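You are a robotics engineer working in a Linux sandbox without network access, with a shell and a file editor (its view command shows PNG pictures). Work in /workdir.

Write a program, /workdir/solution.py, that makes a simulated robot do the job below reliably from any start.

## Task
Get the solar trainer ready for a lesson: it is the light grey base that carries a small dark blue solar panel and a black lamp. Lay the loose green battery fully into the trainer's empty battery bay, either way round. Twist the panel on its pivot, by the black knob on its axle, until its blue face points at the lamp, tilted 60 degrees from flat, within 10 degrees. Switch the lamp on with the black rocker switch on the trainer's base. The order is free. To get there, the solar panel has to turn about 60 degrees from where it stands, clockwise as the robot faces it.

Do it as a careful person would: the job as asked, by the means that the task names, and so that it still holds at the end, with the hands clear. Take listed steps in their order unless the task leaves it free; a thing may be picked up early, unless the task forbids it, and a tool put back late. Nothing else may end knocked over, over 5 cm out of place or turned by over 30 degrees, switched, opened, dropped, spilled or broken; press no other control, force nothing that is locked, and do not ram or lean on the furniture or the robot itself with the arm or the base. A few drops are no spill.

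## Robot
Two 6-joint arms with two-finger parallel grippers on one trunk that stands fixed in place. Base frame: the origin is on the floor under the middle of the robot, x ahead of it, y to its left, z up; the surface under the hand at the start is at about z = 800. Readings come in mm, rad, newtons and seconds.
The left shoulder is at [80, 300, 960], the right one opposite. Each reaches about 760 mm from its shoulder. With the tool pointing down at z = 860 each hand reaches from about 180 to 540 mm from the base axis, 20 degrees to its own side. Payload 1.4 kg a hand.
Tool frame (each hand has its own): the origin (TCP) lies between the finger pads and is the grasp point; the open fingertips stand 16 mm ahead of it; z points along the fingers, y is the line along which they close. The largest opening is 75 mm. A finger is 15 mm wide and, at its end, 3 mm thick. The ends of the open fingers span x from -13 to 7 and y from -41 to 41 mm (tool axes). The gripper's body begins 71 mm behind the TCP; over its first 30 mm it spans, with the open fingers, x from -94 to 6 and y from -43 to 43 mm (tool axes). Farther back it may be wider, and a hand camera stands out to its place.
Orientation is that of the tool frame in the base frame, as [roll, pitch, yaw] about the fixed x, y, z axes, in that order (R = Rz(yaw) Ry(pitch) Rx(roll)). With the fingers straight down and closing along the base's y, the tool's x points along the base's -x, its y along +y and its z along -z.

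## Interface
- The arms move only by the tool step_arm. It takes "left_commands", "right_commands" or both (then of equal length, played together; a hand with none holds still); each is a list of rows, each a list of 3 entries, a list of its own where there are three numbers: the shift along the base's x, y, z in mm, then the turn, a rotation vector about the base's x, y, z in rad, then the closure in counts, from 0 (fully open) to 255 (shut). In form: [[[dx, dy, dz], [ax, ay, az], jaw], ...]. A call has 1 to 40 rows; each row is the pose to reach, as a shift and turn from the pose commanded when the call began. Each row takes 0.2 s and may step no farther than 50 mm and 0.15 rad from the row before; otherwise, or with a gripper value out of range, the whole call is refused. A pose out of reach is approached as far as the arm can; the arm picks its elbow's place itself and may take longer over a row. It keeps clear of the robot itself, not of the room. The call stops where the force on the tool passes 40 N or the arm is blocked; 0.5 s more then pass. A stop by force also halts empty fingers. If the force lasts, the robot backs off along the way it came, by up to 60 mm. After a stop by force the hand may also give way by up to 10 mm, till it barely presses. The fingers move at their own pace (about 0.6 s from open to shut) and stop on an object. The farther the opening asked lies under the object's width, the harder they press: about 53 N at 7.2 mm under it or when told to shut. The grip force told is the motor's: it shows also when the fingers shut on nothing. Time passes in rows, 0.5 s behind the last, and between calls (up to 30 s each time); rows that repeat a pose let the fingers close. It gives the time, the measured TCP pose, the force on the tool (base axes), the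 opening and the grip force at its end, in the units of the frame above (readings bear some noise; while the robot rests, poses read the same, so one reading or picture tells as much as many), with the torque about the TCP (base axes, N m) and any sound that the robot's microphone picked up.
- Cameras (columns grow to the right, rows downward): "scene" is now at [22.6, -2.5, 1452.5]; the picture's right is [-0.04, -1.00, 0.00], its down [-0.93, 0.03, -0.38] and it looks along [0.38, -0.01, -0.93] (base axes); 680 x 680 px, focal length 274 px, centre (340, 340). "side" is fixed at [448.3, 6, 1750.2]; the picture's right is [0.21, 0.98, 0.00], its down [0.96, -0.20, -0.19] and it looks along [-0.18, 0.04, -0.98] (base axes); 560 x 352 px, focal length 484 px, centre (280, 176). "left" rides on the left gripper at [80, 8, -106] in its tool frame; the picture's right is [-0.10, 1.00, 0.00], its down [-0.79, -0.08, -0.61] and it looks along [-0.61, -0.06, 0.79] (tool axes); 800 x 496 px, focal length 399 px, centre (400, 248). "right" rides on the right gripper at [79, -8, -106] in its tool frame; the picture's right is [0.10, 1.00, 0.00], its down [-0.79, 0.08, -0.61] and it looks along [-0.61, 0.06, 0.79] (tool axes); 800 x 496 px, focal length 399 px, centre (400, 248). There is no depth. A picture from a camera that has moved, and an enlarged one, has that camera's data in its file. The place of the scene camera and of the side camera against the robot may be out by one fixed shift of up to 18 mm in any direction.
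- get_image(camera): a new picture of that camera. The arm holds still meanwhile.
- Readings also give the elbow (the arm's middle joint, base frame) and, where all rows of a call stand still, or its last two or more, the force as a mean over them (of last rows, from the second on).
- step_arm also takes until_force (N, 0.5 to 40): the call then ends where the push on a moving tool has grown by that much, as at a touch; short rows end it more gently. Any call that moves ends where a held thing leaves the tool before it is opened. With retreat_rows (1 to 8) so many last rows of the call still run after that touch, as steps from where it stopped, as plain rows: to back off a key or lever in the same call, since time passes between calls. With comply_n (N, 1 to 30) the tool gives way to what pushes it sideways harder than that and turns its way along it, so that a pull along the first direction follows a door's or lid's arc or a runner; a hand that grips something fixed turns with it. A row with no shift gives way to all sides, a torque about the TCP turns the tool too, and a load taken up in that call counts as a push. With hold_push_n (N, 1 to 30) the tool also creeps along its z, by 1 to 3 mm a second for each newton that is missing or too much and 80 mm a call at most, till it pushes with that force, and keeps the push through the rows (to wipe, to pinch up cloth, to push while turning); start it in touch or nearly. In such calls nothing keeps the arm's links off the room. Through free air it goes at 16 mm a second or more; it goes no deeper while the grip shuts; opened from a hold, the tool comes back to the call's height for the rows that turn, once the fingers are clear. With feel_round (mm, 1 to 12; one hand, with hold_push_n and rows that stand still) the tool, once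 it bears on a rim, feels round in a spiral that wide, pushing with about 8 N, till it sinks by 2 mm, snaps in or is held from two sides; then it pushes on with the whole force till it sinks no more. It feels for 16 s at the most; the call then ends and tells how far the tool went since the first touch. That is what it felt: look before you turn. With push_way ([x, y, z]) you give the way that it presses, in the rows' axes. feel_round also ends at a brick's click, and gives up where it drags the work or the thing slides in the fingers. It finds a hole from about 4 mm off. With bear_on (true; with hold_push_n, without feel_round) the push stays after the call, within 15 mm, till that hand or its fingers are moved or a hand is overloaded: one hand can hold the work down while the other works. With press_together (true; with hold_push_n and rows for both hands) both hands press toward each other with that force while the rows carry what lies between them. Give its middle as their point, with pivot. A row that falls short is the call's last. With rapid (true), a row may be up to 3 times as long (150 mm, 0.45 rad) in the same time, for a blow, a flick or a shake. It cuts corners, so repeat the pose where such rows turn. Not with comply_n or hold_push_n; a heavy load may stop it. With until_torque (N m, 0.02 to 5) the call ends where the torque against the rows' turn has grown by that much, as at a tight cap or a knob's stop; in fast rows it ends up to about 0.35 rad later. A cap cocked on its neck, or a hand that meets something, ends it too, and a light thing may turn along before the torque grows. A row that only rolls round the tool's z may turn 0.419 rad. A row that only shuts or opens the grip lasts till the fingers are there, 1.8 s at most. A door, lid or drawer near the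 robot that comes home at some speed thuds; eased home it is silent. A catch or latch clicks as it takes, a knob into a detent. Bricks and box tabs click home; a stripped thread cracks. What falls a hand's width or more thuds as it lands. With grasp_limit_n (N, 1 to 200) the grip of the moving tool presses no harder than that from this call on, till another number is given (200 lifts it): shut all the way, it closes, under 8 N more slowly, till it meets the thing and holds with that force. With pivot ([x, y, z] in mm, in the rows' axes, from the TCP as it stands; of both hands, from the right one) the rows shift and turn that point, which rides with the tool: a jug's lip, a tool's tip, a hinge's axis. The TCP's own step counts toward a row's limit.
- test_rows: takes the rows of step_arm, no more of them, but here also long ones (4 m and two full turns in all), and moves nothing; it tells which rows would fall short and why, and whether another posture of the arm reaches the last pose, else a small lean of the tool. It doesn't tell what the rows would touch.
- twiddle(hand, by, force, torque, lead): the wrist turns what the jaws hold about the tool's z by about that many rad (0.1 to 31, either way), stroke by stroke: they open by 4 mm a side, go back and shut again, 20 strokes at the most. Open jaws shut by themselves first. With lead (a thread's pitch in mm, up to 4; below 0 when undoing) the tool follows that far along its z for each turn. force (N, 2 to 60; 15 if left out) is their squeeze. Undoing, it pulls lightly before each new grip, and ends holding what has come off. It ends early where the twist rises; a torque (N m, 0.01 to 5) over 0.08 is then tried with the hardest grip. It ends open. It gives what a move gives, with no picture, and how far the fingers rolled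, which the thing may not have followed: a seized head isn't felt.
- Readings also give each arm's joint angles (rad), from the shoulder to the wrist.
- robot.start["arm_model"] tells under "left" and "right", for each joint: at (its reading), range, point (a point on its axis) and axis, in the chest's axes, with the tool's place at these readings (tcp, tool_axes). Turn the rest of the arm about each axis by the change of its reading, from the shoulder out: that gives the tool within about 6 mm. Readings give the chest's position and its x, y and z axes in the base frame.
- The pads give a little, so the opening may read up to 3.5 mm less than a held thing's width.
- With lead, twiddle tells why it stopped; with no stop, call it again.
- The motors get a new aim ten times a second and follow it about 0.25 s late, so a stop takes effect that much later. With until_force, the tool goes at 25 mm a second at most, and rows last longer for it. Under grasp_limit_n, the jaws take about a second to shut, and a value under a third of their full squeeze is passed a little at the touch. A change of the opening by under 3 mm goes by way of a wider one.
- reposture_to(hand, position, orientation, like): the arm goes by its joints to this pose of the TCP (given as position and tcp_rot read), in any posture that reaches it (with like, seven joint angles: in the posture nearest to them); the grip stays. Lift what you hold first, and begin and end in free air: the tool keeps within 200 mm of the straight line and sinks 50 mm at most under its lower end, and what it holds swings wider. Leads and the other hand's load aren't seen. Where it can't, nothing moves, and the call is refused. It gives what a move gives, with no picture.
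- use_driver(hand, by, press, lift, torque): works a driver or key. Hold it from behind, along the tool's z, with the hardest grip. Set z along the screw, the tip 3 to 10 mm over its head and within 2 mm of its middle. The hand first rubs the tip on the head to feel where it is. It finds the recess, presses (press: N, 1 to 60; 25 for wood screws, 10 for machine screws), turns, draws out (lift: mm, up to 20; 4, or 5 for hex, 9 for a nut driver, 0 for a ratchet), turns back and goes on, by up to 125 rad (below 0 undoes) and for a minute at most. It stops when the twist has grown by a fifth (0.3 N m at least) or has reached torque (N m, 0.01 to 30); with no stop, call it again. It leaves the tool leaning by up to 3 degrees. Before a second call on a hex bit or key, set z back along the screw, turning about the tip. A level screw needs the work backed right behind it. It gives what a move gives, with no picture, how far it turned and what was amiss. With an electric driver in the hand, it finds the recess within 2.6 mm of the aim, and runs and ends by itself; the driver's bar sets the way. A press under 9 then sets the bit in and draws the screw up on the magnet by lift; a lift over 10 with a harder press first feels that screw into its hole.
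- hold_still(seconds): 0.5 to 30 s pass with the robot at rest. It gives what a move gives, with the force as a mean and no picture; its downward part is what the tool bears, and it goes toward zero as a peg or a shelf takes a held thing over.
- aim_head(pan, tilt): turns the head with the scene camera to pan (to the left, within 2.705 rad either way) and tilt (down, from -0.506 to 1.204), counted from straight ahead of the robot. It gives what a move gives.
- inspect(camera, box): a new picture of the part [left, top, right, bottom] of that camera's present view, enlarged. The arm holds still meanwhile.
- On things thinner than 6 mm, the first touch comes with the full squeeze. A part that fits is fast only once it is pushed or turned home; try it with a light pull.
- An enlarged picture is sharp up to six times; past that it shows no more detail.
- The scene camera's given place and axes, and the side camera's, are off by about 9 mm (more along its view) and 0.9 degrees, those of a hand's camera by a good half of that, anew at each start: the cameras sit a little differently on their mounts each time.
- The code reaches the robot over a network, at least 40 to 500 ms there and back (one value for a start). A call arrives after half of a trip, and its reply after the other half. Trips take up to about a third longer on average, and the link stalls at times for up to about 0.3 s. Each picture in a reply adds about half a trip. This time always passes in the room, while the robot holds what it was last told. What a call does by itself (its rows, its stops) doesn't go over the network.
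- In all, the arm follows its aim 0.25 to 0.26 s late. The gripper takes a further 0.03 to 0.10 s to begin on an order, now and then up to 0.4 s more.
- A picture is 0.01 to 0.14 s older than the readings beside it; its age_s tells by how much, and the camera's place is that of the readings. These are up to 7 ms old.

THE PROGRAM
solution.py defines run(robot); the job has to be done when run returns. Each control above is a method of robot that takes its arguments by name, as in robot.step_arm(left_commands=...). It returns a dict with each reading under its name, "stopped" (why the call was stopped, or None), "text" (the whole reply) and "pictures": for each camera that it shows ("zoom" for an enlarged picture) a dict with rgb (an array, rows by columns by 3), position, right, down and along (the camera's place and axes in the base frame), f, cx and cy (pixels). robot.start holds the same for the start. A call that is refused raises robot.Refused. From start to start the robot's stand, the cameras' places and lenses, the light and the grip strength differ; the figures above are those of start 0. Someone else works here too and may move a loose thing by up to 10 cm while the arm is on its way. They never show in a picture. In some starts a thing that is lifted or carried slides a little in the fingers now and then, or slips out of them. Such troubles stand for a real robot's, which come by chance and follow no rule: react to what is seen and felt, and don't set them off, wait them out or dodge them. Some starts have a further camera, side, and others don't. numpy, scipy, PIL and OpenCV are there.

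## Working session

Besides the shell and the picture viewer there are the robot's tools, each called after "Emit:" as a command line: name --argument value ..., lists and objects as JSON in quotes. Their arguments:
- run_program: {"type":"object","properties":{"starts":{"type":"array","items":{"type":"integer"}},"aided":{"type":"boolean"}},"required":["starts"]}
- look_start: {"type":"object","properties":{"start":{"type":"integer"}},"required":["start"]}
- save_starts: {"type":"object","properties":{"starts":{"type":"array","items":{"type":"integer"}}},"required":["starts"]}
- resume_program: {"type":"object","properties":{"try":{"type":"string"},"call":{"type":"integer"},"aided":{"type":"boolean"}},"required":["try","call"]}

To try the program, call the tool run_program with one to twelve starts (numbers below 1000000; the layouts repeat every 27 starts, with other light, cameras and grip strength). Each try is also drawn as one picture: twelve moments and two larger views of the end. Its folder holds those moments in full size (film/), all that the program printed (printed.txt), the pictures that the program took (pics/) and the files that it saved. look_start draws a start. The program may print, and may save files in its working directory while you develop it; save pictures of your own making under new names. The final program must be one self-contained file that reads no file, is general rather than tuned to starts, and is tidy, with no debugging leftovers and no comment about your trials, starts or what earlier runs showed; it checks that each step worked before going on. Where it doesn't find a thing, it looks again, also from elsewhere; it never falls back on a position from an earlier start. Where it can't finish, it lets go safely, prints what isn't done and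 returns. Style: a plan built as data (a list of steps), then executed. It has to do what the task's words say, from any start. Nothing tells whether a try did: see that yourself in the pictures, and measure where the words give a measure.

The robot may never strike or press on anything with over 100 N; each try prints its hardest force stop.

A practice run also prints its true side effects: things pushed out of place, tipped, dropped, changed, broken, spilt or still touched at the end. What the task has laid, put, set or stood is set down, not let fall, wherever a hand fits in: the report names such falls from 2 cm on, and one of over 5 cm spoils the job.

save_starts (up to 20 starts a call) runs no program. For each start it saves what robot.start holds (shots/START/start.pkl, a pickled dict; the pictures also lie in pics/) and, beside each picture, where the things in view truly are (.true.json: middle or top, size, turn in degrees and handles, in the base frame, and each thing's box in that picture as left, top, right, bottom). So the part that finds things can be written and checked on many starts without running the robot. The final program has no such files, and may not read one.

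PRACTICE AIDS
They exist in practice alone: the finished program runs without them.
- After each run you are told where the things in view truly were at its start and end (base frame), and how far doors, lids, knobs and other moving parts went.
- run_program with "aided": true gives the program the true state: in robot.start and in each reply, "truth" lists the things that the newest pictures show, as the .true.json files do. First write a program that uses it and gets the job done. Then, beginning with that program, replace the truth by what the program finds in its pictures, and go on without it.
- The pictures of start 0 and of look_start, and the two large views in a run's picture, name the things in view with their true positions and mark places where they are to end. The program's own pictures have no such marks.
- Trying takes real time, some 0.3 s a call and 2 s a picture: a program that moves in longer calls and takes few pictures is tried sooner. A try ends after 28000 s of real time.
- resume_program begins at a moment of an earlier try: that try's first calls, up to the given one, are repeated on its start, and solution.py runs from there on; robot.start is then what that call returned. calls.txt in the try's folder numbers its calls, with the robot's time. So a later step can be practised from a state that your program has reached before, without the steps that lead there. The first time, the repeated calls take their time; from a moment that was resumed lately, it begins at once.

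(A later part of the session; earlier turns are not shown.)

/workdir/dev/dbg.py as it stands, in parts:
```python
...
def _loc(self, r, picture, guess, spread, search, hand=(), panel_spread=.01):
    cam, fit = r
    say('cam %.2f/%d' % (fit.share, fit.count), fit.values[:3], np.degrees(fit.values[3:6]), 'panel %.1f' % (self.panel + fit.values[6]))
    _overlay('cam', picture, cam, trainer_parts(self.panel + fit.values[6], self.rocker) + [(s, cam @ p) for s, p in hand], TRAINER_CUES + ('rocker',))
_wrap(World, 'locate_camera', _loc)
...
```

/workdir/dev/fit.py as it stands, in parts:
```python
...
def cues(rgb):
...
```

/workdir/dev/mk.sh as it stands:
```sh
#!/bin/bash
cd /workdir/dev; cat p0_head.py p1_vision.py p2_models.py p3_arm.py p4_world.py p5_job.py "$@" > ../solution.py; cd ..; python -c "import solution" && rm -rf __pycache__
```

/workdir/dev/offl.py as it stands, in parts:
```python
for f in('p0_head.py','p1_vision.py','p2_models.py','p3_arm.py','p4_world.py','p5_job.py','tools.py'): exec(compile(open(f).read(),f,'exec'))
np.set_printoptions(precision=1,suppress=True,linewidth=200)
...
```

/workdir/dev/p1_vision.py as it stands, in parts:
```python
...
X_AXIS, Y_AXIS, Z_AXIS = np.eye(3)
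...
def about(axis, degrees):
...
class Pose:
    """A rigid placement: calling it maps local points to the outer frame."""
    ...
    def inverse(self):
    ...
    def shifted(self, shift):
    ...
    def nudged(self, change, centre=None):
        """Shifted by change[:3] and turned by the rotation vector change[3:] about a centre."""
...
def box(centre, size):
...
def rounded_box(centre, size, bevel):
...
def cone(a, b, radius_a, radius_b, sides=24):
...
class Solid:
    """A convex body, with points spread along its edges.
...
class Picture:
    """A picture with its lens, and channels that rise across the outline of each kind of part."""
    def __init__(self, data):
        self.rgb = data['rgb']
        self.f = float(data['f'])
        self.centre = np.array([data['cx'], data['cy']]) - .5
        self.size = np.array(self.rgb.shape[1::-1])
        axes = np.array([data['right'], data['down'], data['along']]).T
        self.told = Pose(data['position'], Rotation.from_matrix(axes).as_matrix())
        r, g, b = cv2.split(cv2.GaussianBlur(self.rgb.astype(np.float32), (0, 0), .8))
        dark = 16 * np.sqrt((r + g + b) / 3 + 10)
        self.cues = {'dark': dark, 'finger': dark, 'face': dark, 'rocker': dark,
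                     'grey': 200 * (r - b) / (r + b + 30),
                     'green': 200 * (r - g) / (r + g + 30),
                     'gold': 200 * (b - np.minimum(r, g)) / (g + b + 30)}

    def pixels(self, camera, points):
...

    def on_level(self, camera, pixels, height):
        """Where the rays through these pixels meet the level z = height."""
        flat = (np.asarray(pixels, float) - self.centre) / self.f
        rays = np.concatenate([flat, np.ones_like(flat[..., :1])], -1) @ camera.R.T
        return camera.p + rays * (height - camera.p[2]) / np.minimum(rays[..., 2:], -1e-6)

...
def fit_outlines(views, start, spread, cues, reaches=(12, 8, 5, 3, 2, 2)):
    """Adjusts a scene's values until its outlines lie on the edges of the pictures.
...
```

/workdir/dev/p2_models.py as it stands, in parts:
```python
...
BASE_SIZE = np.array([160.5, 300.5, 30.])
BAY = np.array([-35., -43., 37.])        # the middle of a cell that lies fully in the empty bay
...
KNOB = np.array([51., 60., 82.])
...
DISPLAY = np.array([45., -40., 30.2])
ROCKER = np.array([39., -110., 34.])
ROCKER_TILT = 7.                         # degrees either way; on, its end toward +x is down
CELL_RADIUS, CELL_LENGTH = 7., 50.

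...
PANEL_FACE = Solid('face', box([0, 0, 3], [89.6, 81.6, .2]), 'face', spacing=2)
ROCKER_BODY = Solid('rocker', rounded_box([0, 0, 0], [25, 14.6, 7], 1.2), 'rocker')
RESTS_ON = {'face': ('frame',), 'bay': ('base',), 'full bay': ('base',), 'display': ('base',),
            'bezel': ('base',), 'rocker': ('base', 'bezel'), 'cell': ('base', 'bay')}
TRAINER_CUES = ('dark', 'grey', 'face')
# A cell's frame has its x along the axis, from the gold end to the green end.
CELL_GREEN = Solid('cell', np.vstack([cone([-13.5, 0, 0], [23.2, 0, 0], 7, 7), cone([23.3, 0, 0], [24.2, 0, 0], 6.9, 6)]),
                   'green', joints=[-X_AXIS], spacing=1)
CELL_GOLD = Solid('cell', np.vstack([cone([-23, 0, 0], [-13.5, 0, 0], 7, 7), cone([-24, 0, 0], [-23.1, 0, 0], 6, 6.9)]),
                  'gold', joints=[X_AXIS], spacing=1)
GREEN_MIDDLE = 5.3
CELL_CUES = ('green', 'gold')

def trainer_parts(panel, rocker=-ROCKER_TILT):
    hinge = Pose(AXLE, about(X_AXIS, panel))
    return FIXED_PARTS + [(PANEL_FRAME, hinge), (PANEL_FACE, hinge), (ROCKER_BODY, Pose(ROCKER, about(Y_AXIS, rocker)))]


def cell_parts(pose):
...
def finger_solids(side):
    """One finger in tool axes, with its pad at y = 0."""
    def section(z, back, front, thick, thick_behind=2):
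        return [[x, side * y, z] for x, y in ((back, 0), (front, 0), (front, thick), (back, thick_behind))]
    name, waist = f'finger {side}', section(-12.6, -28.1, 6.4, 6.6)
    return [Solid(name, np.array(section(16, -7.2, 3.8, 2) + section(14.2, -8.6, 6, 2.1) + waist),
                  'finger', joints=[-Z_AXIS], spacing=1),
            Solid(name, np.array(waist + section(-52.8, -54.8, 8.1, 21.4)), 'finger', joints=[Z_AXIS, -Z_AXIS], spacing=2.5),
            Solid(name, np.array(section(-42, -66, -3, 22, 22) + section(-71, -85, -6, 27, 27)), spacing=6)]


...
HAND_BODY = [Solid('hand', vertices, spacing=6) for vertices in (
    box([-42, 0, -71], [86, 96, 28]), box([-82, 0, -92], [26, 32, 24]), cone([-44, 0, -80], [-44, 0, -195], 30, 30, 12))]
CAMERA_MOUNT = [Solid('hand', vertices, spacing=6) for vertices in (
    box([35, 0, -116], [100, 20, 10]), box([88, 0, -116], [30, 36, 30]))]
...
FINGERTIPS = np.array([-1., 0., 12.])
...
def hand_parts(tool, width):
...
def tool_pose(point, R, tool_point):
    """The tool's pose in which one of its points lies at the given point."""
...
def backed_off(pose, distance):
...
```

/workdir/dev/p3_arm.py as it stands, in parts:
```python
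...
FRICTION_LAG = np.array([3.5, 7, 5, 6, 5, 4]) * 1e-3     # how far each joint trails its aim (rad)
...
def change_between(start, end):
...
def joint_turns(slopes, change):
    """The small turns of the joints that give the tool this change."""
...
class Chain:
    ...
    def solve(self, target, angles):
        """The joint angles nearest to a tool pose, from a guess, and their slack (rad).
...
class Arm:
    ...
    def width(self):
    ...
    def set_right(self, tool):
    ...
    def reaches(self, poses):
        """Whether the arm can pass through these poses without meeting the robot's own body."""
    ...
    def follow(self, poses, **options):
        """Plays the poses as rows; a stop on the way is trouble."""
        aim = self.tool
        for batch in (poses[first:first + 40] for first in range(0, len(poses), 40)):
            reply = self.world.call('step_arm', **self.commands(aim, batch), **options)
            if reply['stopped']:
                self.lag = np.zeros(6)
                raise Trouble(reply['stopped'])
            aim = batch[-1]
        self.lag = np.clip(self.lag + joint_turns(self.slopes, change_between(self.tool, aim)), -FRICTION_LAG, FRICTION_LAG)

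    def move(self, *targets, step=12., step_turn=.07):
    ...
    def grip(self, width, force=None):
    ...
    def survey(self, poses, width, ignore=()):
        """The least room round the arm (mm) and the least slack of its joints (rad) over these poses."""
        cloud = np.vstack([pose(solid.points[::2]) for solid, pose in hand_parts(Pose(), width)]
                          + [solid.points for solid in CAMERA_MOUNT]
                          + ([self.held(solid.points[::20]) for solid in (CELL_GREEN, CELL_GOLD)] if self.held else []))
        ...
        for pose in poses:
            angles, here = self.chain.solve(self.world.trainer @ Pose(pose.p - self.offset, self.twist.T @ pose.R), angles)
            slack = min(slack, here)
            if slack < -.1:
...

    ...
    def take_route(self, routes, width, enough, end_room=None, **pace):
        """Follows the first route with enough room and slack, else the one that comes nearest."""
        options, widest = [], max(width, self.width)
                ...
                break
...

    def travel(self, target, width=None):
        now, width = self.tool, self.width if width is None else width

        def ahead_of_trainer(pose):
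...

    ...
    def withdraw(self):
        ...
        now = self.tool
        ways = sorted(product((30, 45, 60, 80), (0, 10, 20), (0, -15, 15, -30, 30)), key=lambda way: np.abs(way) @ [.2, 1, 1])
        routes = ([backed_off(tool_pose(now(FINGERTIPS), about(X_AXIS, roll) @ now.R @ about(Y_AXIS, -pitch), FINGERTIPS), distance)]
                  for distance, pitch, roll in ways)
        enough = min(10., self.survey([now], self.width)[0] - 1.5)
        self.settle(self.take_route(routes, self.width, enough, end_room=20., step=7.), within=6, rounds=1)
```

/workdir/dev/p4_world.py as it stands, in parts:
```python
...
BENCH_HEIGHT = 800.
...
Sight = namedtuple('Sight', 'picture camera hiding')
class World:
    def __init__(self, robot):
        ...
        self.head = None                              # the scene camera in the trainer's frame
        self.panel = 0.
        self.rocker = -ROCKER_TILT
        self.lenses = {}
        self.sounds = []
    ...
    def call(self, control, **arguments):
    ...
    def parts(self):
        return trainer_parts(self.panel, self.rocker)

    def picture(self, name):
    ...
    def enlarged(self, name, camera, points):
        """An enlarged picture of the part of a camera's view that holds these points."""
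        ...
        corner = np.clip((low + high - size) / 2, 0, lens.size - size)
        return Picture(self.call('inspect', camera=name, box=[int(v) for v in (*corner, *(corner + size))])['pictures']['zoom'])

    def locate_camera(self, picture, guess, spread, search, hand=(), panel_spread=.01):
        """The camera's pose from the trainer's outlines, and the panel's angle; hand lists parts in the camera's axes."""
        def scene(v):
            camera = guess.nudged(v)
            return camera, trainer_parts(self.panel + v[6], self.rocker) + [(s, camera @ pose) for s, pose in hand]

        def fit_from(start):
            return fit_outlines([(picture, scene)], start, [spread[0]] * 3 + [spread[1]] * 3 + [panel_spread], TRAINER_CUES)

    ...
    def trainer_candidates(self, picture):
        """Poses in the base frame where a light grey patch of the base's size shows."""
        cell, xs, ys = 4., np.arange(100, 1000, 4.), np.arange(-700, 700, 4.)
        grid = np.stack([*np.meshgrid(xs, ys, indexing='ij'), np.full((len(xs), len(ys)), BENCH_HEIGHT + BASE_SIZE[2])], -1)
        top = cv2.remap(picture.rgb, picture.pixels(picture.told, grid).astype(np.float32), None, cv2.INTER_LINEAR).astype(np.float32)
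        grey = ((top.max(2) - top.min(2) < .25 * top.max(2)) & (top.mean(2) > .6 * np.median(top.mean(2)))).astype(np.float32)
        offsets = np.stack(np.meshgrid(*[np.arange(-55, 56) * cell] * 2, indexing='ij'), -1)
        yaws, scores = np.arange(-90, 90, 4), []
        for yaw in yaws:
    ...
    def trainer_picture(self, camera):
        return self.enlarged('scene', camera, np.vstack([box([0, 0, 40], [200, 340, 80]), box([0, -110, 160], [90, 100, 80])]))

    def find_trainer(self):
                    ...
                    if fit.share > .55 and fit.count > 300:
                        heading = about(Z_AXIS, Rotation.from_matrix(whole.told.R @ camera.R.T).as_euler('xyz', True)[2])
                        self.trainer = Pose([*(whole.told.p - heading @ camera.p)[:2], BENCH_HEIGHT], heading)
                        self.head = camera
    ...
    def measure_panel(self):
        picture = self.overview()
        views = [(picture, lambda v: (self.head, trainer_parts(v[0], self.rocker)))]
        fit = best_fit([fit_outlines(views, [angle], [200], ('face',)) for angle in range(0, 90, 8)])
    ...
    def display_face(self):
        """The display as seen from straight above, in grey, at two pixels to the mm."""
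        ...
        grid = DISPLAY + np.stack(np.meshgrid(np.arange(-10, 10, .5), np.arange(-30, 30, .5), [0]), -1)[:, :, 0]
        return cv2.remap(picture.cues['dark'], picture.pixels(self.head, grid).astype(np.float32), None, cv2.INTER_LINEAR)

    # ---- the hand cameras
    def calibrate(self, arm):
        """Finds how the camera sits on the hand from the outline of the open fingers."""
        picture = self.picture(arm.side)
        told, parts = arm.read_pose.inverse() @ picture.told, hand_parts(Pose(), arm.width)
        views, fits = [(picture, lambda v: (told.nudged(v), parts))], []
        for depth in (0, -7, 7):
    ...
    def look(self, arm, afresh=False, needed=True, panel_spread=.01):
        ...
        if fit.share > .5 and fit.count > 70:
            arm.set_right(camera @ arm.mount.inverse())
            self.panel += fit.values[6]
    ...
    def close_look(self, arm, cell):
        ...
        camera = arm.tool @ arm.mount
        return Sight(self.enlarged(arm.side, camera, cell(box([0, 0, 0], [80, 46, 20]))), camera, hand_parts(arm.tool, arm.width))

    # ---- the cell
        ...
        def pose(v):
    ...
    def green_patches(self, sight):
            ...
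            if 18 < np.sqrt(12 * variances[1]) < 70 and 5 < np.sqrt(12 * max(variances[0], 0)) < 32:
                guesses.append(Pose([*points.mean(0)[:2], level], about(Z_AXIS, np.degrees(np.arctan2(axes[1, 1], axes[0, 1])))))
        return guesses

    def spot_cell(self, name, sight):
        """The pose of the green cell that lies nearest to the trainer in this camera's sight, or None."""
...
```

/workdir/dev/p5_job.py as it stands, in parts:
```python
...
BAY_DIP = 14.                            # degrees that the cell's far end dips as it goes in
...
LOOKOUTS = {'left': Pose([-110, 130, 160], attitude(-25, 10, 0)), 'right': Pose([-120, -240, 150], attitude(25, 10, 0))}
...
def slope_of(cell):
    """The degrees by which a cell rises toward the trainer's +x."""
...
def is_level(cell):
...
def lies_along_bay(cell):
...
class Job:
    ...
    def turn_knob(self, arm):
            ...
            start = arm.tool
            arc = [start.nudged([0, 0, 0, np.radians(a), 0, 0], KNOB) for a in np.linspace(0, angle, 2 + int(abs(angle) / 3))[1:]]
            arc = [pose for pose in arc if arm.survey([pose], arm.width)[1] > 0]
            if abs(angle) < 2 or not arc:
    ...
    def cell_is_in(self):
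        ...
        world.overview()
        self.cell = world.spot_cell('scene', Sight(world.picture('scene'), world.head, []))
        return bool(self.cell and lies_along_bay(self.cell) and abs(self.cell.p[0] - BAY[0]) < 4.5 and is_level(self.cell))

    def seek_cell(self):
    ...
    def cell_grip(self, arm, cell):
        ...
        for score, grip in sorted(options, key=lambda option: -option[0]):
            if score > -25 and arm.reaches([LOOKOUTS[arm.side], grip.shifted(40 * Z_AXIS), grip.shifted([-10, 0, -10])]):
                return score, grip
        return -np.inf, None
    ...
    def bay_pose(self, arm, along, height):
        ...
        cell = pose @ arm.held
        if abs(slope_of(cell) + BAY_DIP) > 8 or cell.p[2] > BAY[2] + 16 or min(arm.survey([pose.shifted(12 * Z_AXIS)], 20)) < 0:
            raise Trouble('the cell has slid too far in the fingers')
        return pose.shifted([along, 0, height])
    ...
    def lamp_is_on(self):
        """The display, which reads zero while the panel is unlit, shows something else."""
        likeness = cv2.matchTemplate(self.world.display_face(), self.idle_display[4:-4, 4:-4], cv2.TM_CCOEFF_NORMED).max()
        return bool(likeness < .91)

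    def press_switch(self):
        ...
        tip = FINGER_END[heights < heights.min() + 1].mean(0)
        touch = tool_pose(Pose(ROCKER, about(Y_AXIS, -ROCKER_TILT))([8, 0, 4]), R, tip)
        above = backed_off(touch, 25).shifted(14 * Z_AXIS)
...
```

```bash
cd /workdir/dev; mkdir -p bak; cp p[0-5]_*.py dbg.py bak/; python - <<'EOF'
def edit(f, *pairs):
    s=open(f).read()
    for a,b in pairs:
        assert a in s,(f,a)
        s=s.replace(a,b)
    open(f,'w').write(s)
edit('p1_vision.py',
("'face': dark, 'rocker': dark,","'face': dark,"),
('''    def on_level(self''','''    def sampled(self, image, camera, grid):
        """What the picture, or one of its channels, shows at a grid of points."""
        spots = self.pixels(camera, grid).astype(np.float32)
        return cv2.remap(image, spots, None, cv2.INTER_LINEAR).astype(np.float32)

    def on_level(self'''))
edit('p2_models.py',
("""ROCKER = np.array([39., -110., 34.])
ROCKER_TILT = 7.                         # degrees either way; on, its end toward +x is down
""","""ROCKER = Pose([39, -110, 34], about(Y_AXIS, -7))     # while it is off, its end toward +x stands up
"""),
("ROCKER_BODY = Solid('rocker', rounded_box([0, 0, 0], [25, 14.6, 7], 1.2), 'rocker')","ROCKER_BODY = Solid('rocker', rounded_box([0, 0, 0], [25, 14.6, 7], 1.2))"),
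("""'display': ('base',),
            'bezel': ('base',), 'rocker': ('base', 'bezel'), 'cell'""","""'display': ('base',),
            'bezel': ('base',), 'cell'"""),
("def trainer_parts(panel, rocker=-ROCKER_TILT):","def trainer_parts(panel):"),
("(ROCKER_BODY, Pose(ROCKER, about(Y_AXIS, rocker)))","(ROCKER_BODY, ROCKER)"),
("""CELL_GREEN = Solid('cell', np.vstack([cone([-13.5, 0, 0], [23.2, 0, 0], 7, 7), cone([23.3, 0, 0], [24.2, 0, 0], 6.9, 6)]),
                   'green', joints=[-X_AXIS], spacing=1)
CELL_GOLD = Solid('cell', np.vstack([cone([-23, 0, 0], [-13.5, 0, 0], 7, 7), cone([-24, 0, 0], [-23.1, 0, 0], 6, 6.9)]),
                  'gold', joints=[X_AXIS], spacing=1)
""","""CELL_GREEN = Solid('cell', np.vstack([cone([-13.5, 0, 0], [23.2, 0, 0], 7, 7),
                                      cone([23.3, 0, 0], [24.2, 0, 0], 6.9, 6)]), 'green', joints=[-X_AXIS], spacing=1)
CELL_GOLD = Solid('cell', np.vstack([cone([-23, 0, 0], [-13.5, 0, 0], 7, 7),
                                     cone([-24, 0, 0], [-23.1, 0, 0], 6, 6.9)]), 'gold', joints=[X_AXIS], spacing=1)
"""),
("""21.4)), 'finger', joints=[Z_AXIS, -Z_AXIS], spacing=2.5),""","""21.4)),
                  'finger', joints=[Z_AXIS, -Z_AXIS], spacing=2.5),"""),
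("box([-82, 0, -92], [26, 32, 24]), cone(","box([-82, 0, -92], [26, 32, 24]),\n    cone("))
edit('p3_arm.py',
("""        self.lag = np.clip(self.lag + joint_turns(self.slopes, change_between(self.tool, aim)), -FRICTION_LAG, FRICTION_LAG)
""","""        shortfall = joint_turns(self.slopes, change_between(self.tool, aim))
        self.lag = np.clip(self.lag + shortfall, -FRICTION_LAG, FRICTION_LAG)
"""),
("""            angles, here = self.chain.solve(self.world.trainer @ Pose(pose.p - self.offset, self.twist.T @ pose.R), angles)
""","""            as_read = self.world.trainer @ Pose(pose.p - self.offset, self.twist.T @ pose.R)
            angles, here = self.chain.solve(as_read, angles)
"""),
("""        ways = sorted(product((30, 45, 60, 80), (0, 10, 20), (0, -15, 15, -30, 30)), key=lambda way: np.abs(way) @ [.2, 1, 1])
        routes = ([backed_off(tool_pose(now(FINGERTIPS), about(X_AXIS, roll) @ now.R @ about(Y_AXIS, -pitch), FINGERTIPS), distance)]
                  for distance, pitch, roll in ways)
""","""
        def route(distance, pitch, roll):
            R = about(X_AXIS, roll) @ now.R @ about(Y_AXIS, -pitch)
            return [backed_off(tool_pose(now(FINGERTIPS), R, FINGERTIPS), distance)]

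        ways = product((30, 45, 60, 80), (0, 10, 20), (0, -15, 15, -30, 30))
        routes = (route(*way) for way in sorted(ways, key=lambda way: np.abs(way) @ [.2, 1, 1]))
"""),
('''        """Follows the first route with enough room and slack, else the one that comes nearest."""''','''        """Follows the first route with enough room and slack, else the one that comes nearest; gives its end."""'''),
('''    def travel(self, target, width=None):
''','''    def travel(self, target, width=None):
        """Takes the hand to a pose by a route that keeps clear of the trainer, with the jaws at this width."""
'''))
edit('p4_world.py',
("        self.rocker = -ROCKER_TILT\n",""),
("trainer_parts(self.panel, self.rocker)","trainer_parts(self.panel)"),
("trainer_parts(self.panel + v[6], self.rocker)","trainer_parts(self.panel + v[6])"),
("trainer_parts(v[0], self.rocker)","trainer_parts(v[0])"),
("        self.panel = 0.\n","        self.panel = 0.                               # its tilt in degrees, as last seen\n"),
("""        return Picture(self.call('inspect', camera=name, box=[int(v) for v in (*corner, *(corner + size))])['pictures']['zoom'])
""","""        reply = self.call('inspect', camera=name, box=[int(v) for v in (*corner, *(corner + size))])
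        return Picture(reply['pictures']['zoom'])
"""),
('''        """The camera's pose from the trainer's outlines, and the panel's angle; hand lists parts in the camera's axes."""''',
'''        """The camera's pose from the trainer's outlines, and their fit, whose last value is the panel's change.

        spread gives the doubt of the guess (mm, rad), search how many pixels round it are tried,
        and hand the parts that ride with the camera, in its axes.
        """'''),
("""            return fit_outlines([(picture, scene)], start, [spread[0]] * 3 + [spread[1]] * 3 + [panel_spread], TRAINER_CUES)""",
"""            return fit_outlines([(picture, scene)], start, [*np.repeat(spread, 3), panel_spread], TRAINER_CUES)"""),
("""        cell, xs, ys = 4., np.arange(100, 1000, 4.), np.arange(-700, 700, 4.)
        grid = np.stack([*np.meshgrid(xs, ys, indexing='ij'), np.full((len(xs), len(ys)), BENCH_HEIGHT + BASE_SIZE[2])], -1)
        top = cv2.remap(picture.rgb, picture.pixels(picture.told, grid).astype(np.float32), None, cv2.INTER_LINEAR).astype(np.float32)
        grey = ((top.max(2) - top.min(2) < .25 * top.max(2)) & (top.mean(2) > .6 * np.median(top.mean(2)))).astype(np.float32)
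        offsets = np.stack(np.meshgrid(*[np.arange(-55, 56) * cell] * 2, indexing='ij'), -1)
""","""        xs, ys = np.arange(100, 1000, 4.), np.arange(-700, 700, 4.)
        grid = np.stack(np.meshgrid(xs, ys, [BENCH_HEIGHT + BASE_SIZE[2]], indexing='ij'), -1)[:, :, 0]
        top = picture.sampled(picture.rgb, picture.told, grid)
        grey = np.float32((top.min(2) > .75 * top.max(2)) & (top.mean(2) > .6 * np.median(top.mean(2))))
        offsets = np.stack(np.meshgrid(*[np.arange(-220, 221, 4.)] * 2, indexing='ij'), -1)
"""),
("""        return self.enlarged('scene', camera, np.vstack([box([0, 0, 40], [200, 340, 80]), box([0, -110, 160], [90, 100, 80])]))
""","""        base, lamp = box([0, 0, 40], [200, 340, 80]), box([0, -110, 160], [90, 100, 80])
        return self.enlarged('scene', camera, np.vstack([base, lamp]))
"""),
("""                        heading = about(Z_AXIS, Rotation.from_matrix(whole.told.R @ camera.R.T).as_euler('xyz', True)[2])
""","""                        yaw = Rotation.from_matrix(whole.told.R @ camera.R.T).as_euler('xyz', degrees=True)[2]
                        heading = about(Z_AXIS, yaw)
"""),
("""        return cv2.remap(picture.cues['dark'], picture.pixels(self.head, grid).astype(np.float32), None, cv2.INTER_LINEAR)
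""","""        return picture.sampled(picture.cues['dark'], self.head, grid)
"""),
("""        picture = self.picture(arm.side)
        hand = hand_parts(arm.mount.inverse(), arm.width) + (cell_parts(arm.mount.inverse() @ arm.held) if arm.held else [])
""","""        picture, tool = self.picture(arm.side), arm.mount.inverse()
        hand = hand_parts(tool, arm.width) + (cell_parts(tool @ arm.held) if arm.held else [])
"""),
("arm.set_right(camera @ arm.mount.inverse())","arm.set_right(camera @ tool)"),
("""        return Sight(self.enlarged(arm.side, camera, cell(box([0, 0, 0], [80, 46, 20]))), camera, hand_parts(arm.tool, arm.width))
""","""        picture = self.enlarged(arm.side, camera, cell(box([0, 0, 0], [80, 46, 20])))
        return Sight(picture, camera, hand_parts(arm.tool, arm.width))
"""),
("""                guesses.append(Pose([*points.mean(0)[:2], level], about(Z_AXIS, np.degrees(np.arctan2(axes[1, 1], axes[0, 1])))))
""","""                heading = about(Z_AXIS, np.degrees(np.arctan2(axes[1, 1], axes[0, 1])))
                guesses.append(Pose([*points.mean(0)[:2], level], heading))
"""))
edit('p5_job.py',
("""            arc = [start.nudged([0, 0, 0, np.radians(a), 0, 0], KNOB) for a in np.linspace(0, angle, 2 + int(abs(angle) / 3))[1:]]
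""","""            turns = np.radians(np.linspace(0, angle, 2 + int(abs(angle) / 3))[1:])
            arc = [start.nudged([0, 0, 0, part, 0, 0], KNOB) for part in turns]
"""),
("""        self.cell = world.spot_cell('scene', Sight(world.picture('scene'), world.head, []))
        return bool(self.cell and lies_along_bay(self.cell) and abs(self.cell.p[0] - BAY[0]) < 4.5 and is_level(self.cell))
""","""        self.cell = cell = world.spot_cell('scene', Sight(world.picture('scene'), world.head, []))
        return bool(cell and lies_along_bay(cell) and abs(cell.p[0] - BAY[0]) < 4.5 and is_level(cell))
"""),
("""            if score > -25 and arm.reaches([LOOKOUTS[arm.side], grip.shifted(40 * Z_AXIS), grip.shifted([-10, 0, -10])]):
""","""            way = [LOOKOUTS[arm.side], grip.shifted(40 * Z_AXIS), grip.shifted([-10, 0, -10])]
            if score > -25 and arm.reaches(way):
"""),
("""        if abs(slope_of(cell) + BAY_DIP) > 8 or cell.p[2] > BAY[2] + 16 or min(arm.survey([pose.shifted(12 * Z_AXIS)], 20)) < 0:
""","""        fits = min(arm.survey([pose.shifted(12 * Z_AXIS)], 20)) >= 0
        if not fits or abs(slope_of(cell) + BAY_DIP) > 8 or cell.p[2] > BAY[2] + 16:
"""),
("""        likeness = cv2.matchTemplate(self.world.display_face(), self.idle_display[4:-4, 4:-4], cv2.TM_CCOEFF_NORMED).max()
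        return bool(likeness < .91)
""","""        likeness = cv2.matchTemplate(self.world.display_face(), self.idle_display[4:-4, 4:-4], cv2.TM_CCOEFF_NORMED)
        return bool(likeness.max() < .91)
"""),
("Pose(ROCKER, about(Y_AXIS, -ROCKER_TILT))([8, 0, 4])","ROCKER([8, 0, 4])"))
edit('dbg.py',(", self.rocker)",")"),(" + ('rocker',)",""))
EOF
./mk.sh; awk 'length>120{print FILENAME":"FNR": "length": "$0}' ../solution.py; python offl.py | head -4; python t9.py | head -3; sed -n '/the job$/,$p' ../solution.py
```

```text
0 [460. 124.] -2.0 [450.0, 130.0] [array([  79.3,   11.2, -100.1]), array([  78. ,   -9.6, -104.4])] 0.5
1 [472. 172.] -2.0 [500.0, 180.0] [array([  77. ,    5.2, -101.9]), array([  88.6,   -7.9, -105.8])] 0.5
2 [504. 140.] -2.0 [500.0, 130.0] [array([  83.9,    5.9, -110.1]), array([  78.7,   -6.5, -106.6])] 0.5
3 [448. 120.] 2.0 [450.0, 130.0] [array([  80.3,    8.5, -113. ]), array([  81.6,  -10.5, -105.8])] 0.5
layout [450. 130. 800.] [630.0, -229.0, 992.0]
(457.1, 147.6) [ -0.   9. -48.] 56/26/99 16/17/99 9/18/99 8/9/99 23/12/99 20/12/99 | 68/26/97 24/21/51 17/22/43 12/24/50 6/25/56 19/24/57 17/21/43 30/20/44 40/20/44 40/20/33
(457.1, 147.6) [-0. 12.  4.] 42/26/99 12/12/99 7/13/99 7/14/99 23/14/99 23/14/99 |
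# ---------------------------------------------------------------- the job

PANEL_GOAL = 60.
KNOB_GRIP = np.array([1., 0., 9.])       # the tool point that grips the knob's axis
KNOB_GAP = 48.                           # the opening round the knob
CELL_GRIP = np.array([-1., 0., 11.])     # the tool point that grips the cell's axis
CELL_GAP = 28.                           # the opening round a cell that lies free
BAY_LEAN = -17.                          # degrees that the hand leans away from the lamp over the bay
BAY_DIP = 14.                            # degrees that the cell's far end dips as it goes in
LEVEL = (-1.8, 4.5)                      # degrees of slope between which the head's view shows a level cell
HANDOVER = np.array([-135., -165., CELL_RADIUS])      # on the bench before the trainer, in reach of both arms
LOOKOUTS = {'left': Pose([-110, 130, 160], attitude(-25, 10, 0)), 'right': Pose([-120, -240, 150], attitude(25, 10, 0))}


def lowest_tip(tool, width):
    return min(tool(FINGER_END + side * width / 2 * Y_AXIS)[:, 2].min() for side in (-1, 1))


def raised_to(tool, width, height):
    """The pose, lifted as far as the fingertips need to stay above this height."""
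    return tool.shifted(max(0, height - lowest_tip(tool, width)) * Z_AXIS)


def slope_of(cell):
    """The degrees by which a cell rises toward the trainer's +x."""
    return np.degrees(np.arcsin(cell.R[2, 0])) * np.sign(cell.R[0, 0])


def is_level(cell):
    return LEVEL[0] < slope_of(cell) < LEVEL[1]


def lies_along_bay(cell):
    return abs(cell.p[0] - BAY[0]) < 16 and abs(cell.p[1] - BAY[1]) < 4 and abs(cell.R[1, 0]) < .17


class Job:
    def __init__(self, robot):
        self.world = World(robot)
        self.left, self.right = self.world.arms['left'], self.world.arms['right']
        self.cell = None            # where the head last saw the green cell
        self.idle_display = None    # what the display showed before the lamp was on

    def attempt(self, action, *arguments):
        """Tells whether an action came to its end without trouble, and did not answer no."""
        try:
            return action(*arguments) is not False
        except (Trouble, self.world.robot.Refused) as trouble:
            print(f'{action.__name__.replace("_", " ")}: {trouble}')
            return False

    def carry_out(self, step):
        for _ in range(step.tries):
            if self.attempt(step.done, self):
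                return True
            self.attempt(step.do, self)
            self.clear_hands()
        return self.attempt(step.done, self)

    # ---- getting ready and getting clear

    def rest_pose(self, arm):
        return self.world.trainer.inverse() @ RESTS[arm.side]

    def is_ready(self):
        return self.idle_display is not None

    def get_ready(self):
        for arm in (self.left, self.right):
            rest = self.rest_pose(arm)
            arm.move(Pose([*arm.tool.p[:2], rest.p[2] - 30], rest.R), rest, step=25.)
            for pitch in (0, .15, -.2):
                if not arm.mount:
                    arm.settle(rest.nudged([0, 0, 0, 0, pitch, 0]), within=30, rounds=1)
                    self.world.calibrate(arm)
            if not arm.mount:
                raise Trouble(f'the {arm.side} camera does not make out the fingers')
        self.world.find_trainer()
        self.idle_display = self.world.display_face()

    def look_out(self, arm, width):
        """Takes the hand to where its camera sees the whole trainer, which sets the arm's pose right."""
        arm.travel(LOOKOUTS[arm.side], width)
        return self.world.look(arm, afresh=True)

    def let_go(self, arm):
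        """Lowers the held cell onto whatever lies under it."""
        try:
            arm.follow(poses_between(arm.tool, arm.tool.shifted(-arm.tool.p[2] * Z_AXIS), 4, 1), until_force=10)
        finally:
            arm.held = None
            arm.grip(20)

    def go_to_rest(self, arm):
        if arm.tool.p[2] < 130 and not self.attempt(arm.withdraw):
            arm.move(arm.tool.shifted(40 * Z_AXIS), step=6.)
        arm.travel(self.rest_pose(arm))

    def clear_hands(self):
        """Sets down what a hand still holds, and brings both hands to rest."""
        for arm in (self.left, self.right):
            if arm.holds_cell and not self.attempt(self.set_cell_down, arm) and arm.holds_cell:
                self.attempt(self.let_go, arm)
            arm.held = None
            for _ in range(2):
                if self.is_ready() and np.linalg.norm(arm.tool.p - self.rest_pose(arm).p) > 50:
                    self.attempt(self.go_to_rest, arm)

    # ---- the panel

    def panel_is_set(self):
        return bool(abs(self.world.measure_panel() - PANEL_GOAL) < 6)

    def knob_grip(self, arm):
        """The grip on the knob that leaves most room and reach while the panel turns to its angle."""
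        panel, options = self.world.panel, []
        for pitch, behind in product((6, 9, 12, 15, 18, 21, 25), (40, 48, 56, 64)):
            grip, *later = [tool_pose(KNOB + 4.5 * X_AXIS, attitude(0, pitch, angle - behind), KNOB_GRIP)
                            for angle in np.linspace(panel, PANEL_GOAL + 3, 3)]
            slack = arm.survey([*later[::-1], grip, backed_off(grip, 50).shifted(10 * Z_AXIS)], KNOB_GAP)[1]
            room = min(arm.survey([grip], width, ignore=('knob',))[0] for width in (2 * KNOB_RADIUS, KNOB_GAP))
            options.append((min(room, 8) + 60 * min(slack - .17, 0) - .1 * abs(behind - 52), grip))
        score, grip = max(options, key=lambda option: option[0])
        if score < -8:
            raise Trouble('the knob is out of reach')
        return grip

    def turn_knob(self, arm):
        """Turns the gripped knob until the hand's camera sees the panel at its angle."""
        world = self.world
        for _ in range(4):
            angle = np.clip(PANEL_GOAL - world.panel, -40, 40)
            start = arm.tool
            turns = np.radians(np.linspace(0, angle, 2 + int(abs(angle) / 3))[1:])
            arc = [start.nudged([0, 0, 0, part, 0, 0], KNOB) for part in turns]
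            arc = [pose for pose in arc if arm.survey([pose], arm.width)[1] > 0]
            if abs(angle) < 2 or not arc:
                break
            arm.move(*arc)
            world.panel += np.degrees(change_between(start, arm.tool)[3])
            world.look(arm, afresh=True, panel_spread=10)

    def twist_panel(self):
        world, arm = self.world, self.left
        self.look_out(arm, KNOB_GAP)
        grip = self.knob_grip(arm)
        arm.travel(backed_off(grip, 50).shifted(10 * Z_AXIS))
        world.look(arm, afresh=True)
        for distance in (30, 14):
            arm.settle(backed_off(grip, distance), within=2)
            world.look(arm, needed=False)
        arm.settle(grip, within=1.5)
        try:
            arm.grip(0, force=30)
            if abs(arm.width - 2 * KNOB_RADIUS) > 5:
                raise Trouble('the fingers missed the knob')
            world.look(arm, needed=False)
            self.turn_knob(arm)
        finally:
            arm.grip(KNOB_GAP)
            for pose in [backed_off(arm.tool, distance) for distance in (8, 28)]:
                arm.settle(pose, within=2, rounds=1)

    # ---- picking the cell up

    def cell_is_in(self):
        world = self.world
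        self.cell = None
        world.overview()
        self.cell = cell = world.spot_cell('scene', Sight(world.picture('scene'), world.head, []))
        return bool(cell and lies_along_bay(cell) and abs(cell.p[0] - BAY[0]) < 4.5 and is_level(cell))

    def seek_cell(self):
        """Looks for the cell with the hands' cameras, from both sides of the trainer."""
        for arm in (self.right, self.left):
            cell = self.world.spot_cell(arm.side, self.look_out(arm, CELL_GAP))
            self.go_to_rest(arm)
            if cell:
                return cell
        raise Trouble('the cell is not to be seen')

    def cell_grip(self, arm, cell):
        """The best grip on a lying cell, after its score; below zero it is a poor one."""
        options = []
        for flip, pitch, roll in product((0, 180), (27, 34, 21, 14), (0, -7, 7, -14, 14)):
            lengthwise = cell.R @ about(Z_AXIS, flip)
            deep = tool_pose(cell.p, lengthwise @ attitude(0, pitch, roll), CELL_GRIP)
            grip = raised_to(deep, CELL_GAP, cell.p[2] - CELL_RADIUS)
            room, slack = arm.survey([grip.shifted(height * Z_AXIS) for height in (40, 25, 10)], CELL_GAP)
            awkward = .15 * abs(pitch - 27) + .4 * abs(roll) + 15 * max(0, -lengthwise[0, 0])
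            failed = 8 * sum(np.linalg.norm(grip(WRIST) - missed(WRIST)) < 15 for missed in arm.missed_grips)
            options.append((10 + 3 * min(room - 9, 0) + 60 * min(slack - .2, 0) - awkward - failed, grip))
        for score, grip in sorted(options, key=lambda option: -option[0]):
            way = [LOOKOUTS[arm.side], grip.shifted(40 * Z_AXIS), grip.shifted([-10, 0, -10])]
            if score > -25 and arm.reaches(way):
                return score, grip
        return -np.inf, None

    def see_lying_cell(self, arm, guess, doubt):
        cell, fit = self.world.fit_cell(self.world.close_look(arm, guess), guess, np.array([4, 4, 2, .04, .06]) * doubt)
        if fit.share < .35 or fit.count < 35:
            raise Trouble('the cell is no longer where it was')
        return cell

    def see_held_cell(self, arm):
        guess = arm.tool @ arm.held
        cell, fit = self.world.fit_cell(self.world.close_look(arm, guess), guess, [6, 2, 4, .2, .03])
        if not arm.holds_cell or fit.share < .5 or fit.count < 20:
            raise Trouble('the cell is not where the fingers held it')
        arm.held = arm.tool.inverse() @ cell

    def pick_cell(self, arm, cell, grip):
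        in_cell = cell.inverse() @ grip
        arm.travel(grip.shifted(40 * Z_AXIS), width=CELL_GAP)
        for patch in self.world.green_patches(self.world.look(arm, afresh=True, needed=False)):
            if np.linalg.norm(patch.p - cell.p) < 30:
                cell = cell.shifted((patch.p - cell([GREEN_MIDDLE, 0, 0])) * [1, 1, 0])
                break
        for height, doubt in ((18, 3), (7, 1), (0, 1)):
            cell = self.see_lying_cell(arm, cell, doubt)
            arm.settle((cell @ in_cell).shifted(height * Z_AXIS), within=1.5, rounds=2)
        arm.grip(0, force=30)
        arm.held = arm.tool.inverse() @ cell
        if not arm.holds_cell:
            arm.missed_grips.append(grip)
            arm.grip(CELL_GAP)
            raise Trouble('the fingers missed the cell')
        arm.settle(arm.tool.shifted(20 * Z_AXIS), rounds=1)
        self.see_held_cell(arm)

    # ---- laying the cell down

    def laying_pose(self, arm, place, dip, lean):
        """The tool's pose that holds the cell along x, its far end dipped to the level of this place."""
        axis = arm.held.R[:, 0] * -np.sign(arm.held.R[0, 0])
        R = attitude(0, np.clip(np.degrees(np.arctan2(axis[2], -axis[0])) - dip, 3, 36), lean)
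        R = about(Z_AXIS, -np.degrees(np.arctan2((R @ axis)[1], (R @ axis)[0]))) @ R
        return tool_pose(place + abs((R @ axis)[2]) * CELL_LENGTH / 2 * Z_AXIS, R, arm.held.p)

    def set_cell_down(self, arm):
        def over_bench(height):
            return raised_to(self.laying_pose(arm, HANDOVER, 0, 0), CELL_GAP, 0).shifted(height * Z_AXIS)

        if arm.survey([arm.tool], arm.width)[0] < 8:
            arm.settle(arm.tool.shifted(14 * Z_AXIS), rounds=1)
        arm.travel(over_bench(25))
        self.world.look(arm, afresh=True, needed=False)
        self.attempt(self.see_held_cell, arm)
        for height in (8, 0):
            arm.settle(over_bench(height), within=2, rounds=2)
        arm.held = None
        arm.grip(CELL_GAP)

    def bay_pose(self, arm, along, height):
        """The tool's pose that holds the cell with its far end dipped into the bay, shifted along it and up."""
        pose = raised_to(self.laying_pose(arm, BAY + 1.5 * Z_AXIS, BAY_DIP, BAY_LEAN), 18, BAY_RIM + .5)
        cell = pose @ arm.held
        fits = min(arm.survey([pose.shifted(12 * Z_AXIS)], 20)) >= 0
        if not fits or abs(slope_of(cell) + BAY_DIP) > 8 or cell.p[2] > BAY[2] + 16:
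            raise Trouble('the cell has slid too far in the fingers')
        return pose.shifted([along, 0, height])

    def put_cell_in_bay(self, arm):
        """Lowers the cell's far end into the bay, slides it up to the bay's end and lets the near end down."""
        arm.travel(self.bay_pose(arm, -95, 10))
        self.world.look(arm, afresh=True)
        self.see_held_cell(arm)
        for along, height, within in ((-90, 13, 4), (-3, 13, 2), (-3, 6, 1.2), (-3, 0, 1.5), (3, 0, 1.5)):
            for _ in range(2):
                arm.settle(self.bay_pose(arm, along, height), within, rounds=3 if height else 2)
                self.world.look(arm)
                self.see_held_cell(arm)
                miss = self.bay_pose(arm, along, height)(arm.held.p) - arm.tool(arm.held.p)
                if (abs(miss) < np.array([1.5, 1, 2.5]) + within).all():
                    break
        if miss[0] > 4 or abs(miss[1]) > 4 or miss[2] < -7:
            raise Trouble('the cell does not go into the bay')
        arm.held = None
        arm.grip(20)

    def push_cell_home(self, arm, cell):
        """Pushes a cell that rides on an end of the bay along it with shut fingers, until it drops in."""
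        way = np.sign(BAY[0] - cell.p[0] if is_level(cell) else -slope_of(cell))
        R = attitude(0, 13, BAY_LEAN)
        edge = FINGER_END[(way * FINGER_END @ R[0]).argmax()] * [1, 0, 1]

        def behind_end(middle, gap, height):
            return tool_pose([middle - way * (CELL_LENGTH / 2 + gap), cell.p[1], height], R, edge)

        arm.travel(tool_pose([-110, BAY[1], 75], R, edge), width=0)
        self.world.look(arm, afresh=True)
        for height in (62, 50, 41):
            arm.settle(behind_end(cell.p[0], 16, height), within=1.5)
            self.world.look(arm)
        arm.settle(behind_end(BAY[0], 0, 41), within=1.5, rounds=2)
        arm.move(behind_end(BAY[0], 8, 52), step=6.)

    def lay_cell(self):
        """One try: the left hand lays the cell in; where it can't reach it, the right hand first brings it nearer."""
        cell = self.cell or self.seek_cell()
        if lies_along_bay(cell):
            return self.push_cell_home(self.left, cell)
        (score, grip), (other_score, other_grip) = self.cell_grip(self.left, cell), self.cell_grip(self.right, cell)
        if not (grip or other_grip):
            raise Trouble('the cell is out of reach')
        if score < min(5, other_score - 3):
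            self.look_out(self.right, CELL_GAP)
            self.pick_cell(self.right, cell, other_grip)
            return self.set_cell_down(self.right)
        self.pick_cell(self.left, cell, grip)
        return self.put_cell_in_bay(self.left)

    # ---- the lamp

    def lamp_is_on(self):
        """The display, which reads zero while the panel is unlit, shows something else."""
        likeness = cv2.matchTemplate(self.world.display_face(), self.idle_display[4:-4, 4:-4], cv2.TM_CCOEFF_NORMED)
        return bool(likeness.max() < .91)

    def press_switch(self):
        """Presses the rocker's raised end with the shut fingertips, a little farther each time, until it clicks."""
        world, arm = self.world, self.right
        R = attitude(-30, -5, 40)
        heights = FINGER_END @ R[2]
        tip = FINGER_END[heights < heights.min() + 1].mean(0)
        touch = tool_pose(ROCKER([8, 0, 4]), R, tip)
        above = backed_off(touch, 25).shifted(14 * Z_AXIS)
        beside = tool_pose(touch(WRIST) + [-25, -15, 75], attitude(-15, 5, 15), WRIST)
        self.look_out(arm, 0)
        arm.travel(beside)
        world.look(arm, afresh=True)
        world.sounds.clear()
        pushed = 0
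        try:
            for pose in (above, touch.shifted(12 * Z_AXIS), touch.shifted(6 * Z_AXIS)):
                arm.settle(pose, within=1.2)
                world.look(arm)
            while 'click' not in world.sounds and pushed < 44 and arm.tool.p[2] > touch.p[2] - 8:
                arm.move(arm.tool.shifted(-4 * Z_AXIS))
                pushed += 4
        finally:
            arm.move(arm.tool.shifted((pushed + 14) * Z_AXIS), step=8.)
            arm.move(above, beside, step=8.)


Step = namedtuple('Step', 'goal do done tries')
READY = Step('the trainer is found', Job.get_ready, Job.is_ready, 3)
PLAN = [
    Step('the panel faces the lamp at 60 degrees', Job.twist_panel, Job.panel_is_set, 3),
    Step('the green battery lies in its bay', Job.lay_cell, Job.cell_is_in, 7),
    Step('the lamp is on', Job.press_switch, Job.lamp_is_on, 2),
]


def run(robot):
    job = Job(robot)
    undone = [READY, *PLAN]
    if job.carry_out(READY):
        for _ in range(2):
            for step in PLAN:
                if step in undone:
                    job.carry_out(step)
            undone = [step for step in PLAN if not job.attempt(step.done, job)]
            if not undone:
                print('Done: ' + '; '.join(step.goal for step in PLAN))
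                return
    print('Not done: ' + '; '.join(step.goal for step in undone))Traceback (most recent call last):
  File "/workdir/dev/offl.py", line 26, in <module>
    g=j.knob_grip(j.left,60); print('knob',eul(g.R),j.left.survey([g],40,('knob',)),time.time()-t)
TypeError: Job.knob_grip() takes 2 positional arguments but 3 were given
```

```bash
cd /workdir/dev; ./mk.sh; grep -nE 'truth|DBG|FAULT|open\(|pickle|say\(' ../solution.py; cp ../solution.py final_v1.py; md5sum ../solution.py
```

```text
d439dbd2793f4557b2207d2504d8644c  ../solution.py
```

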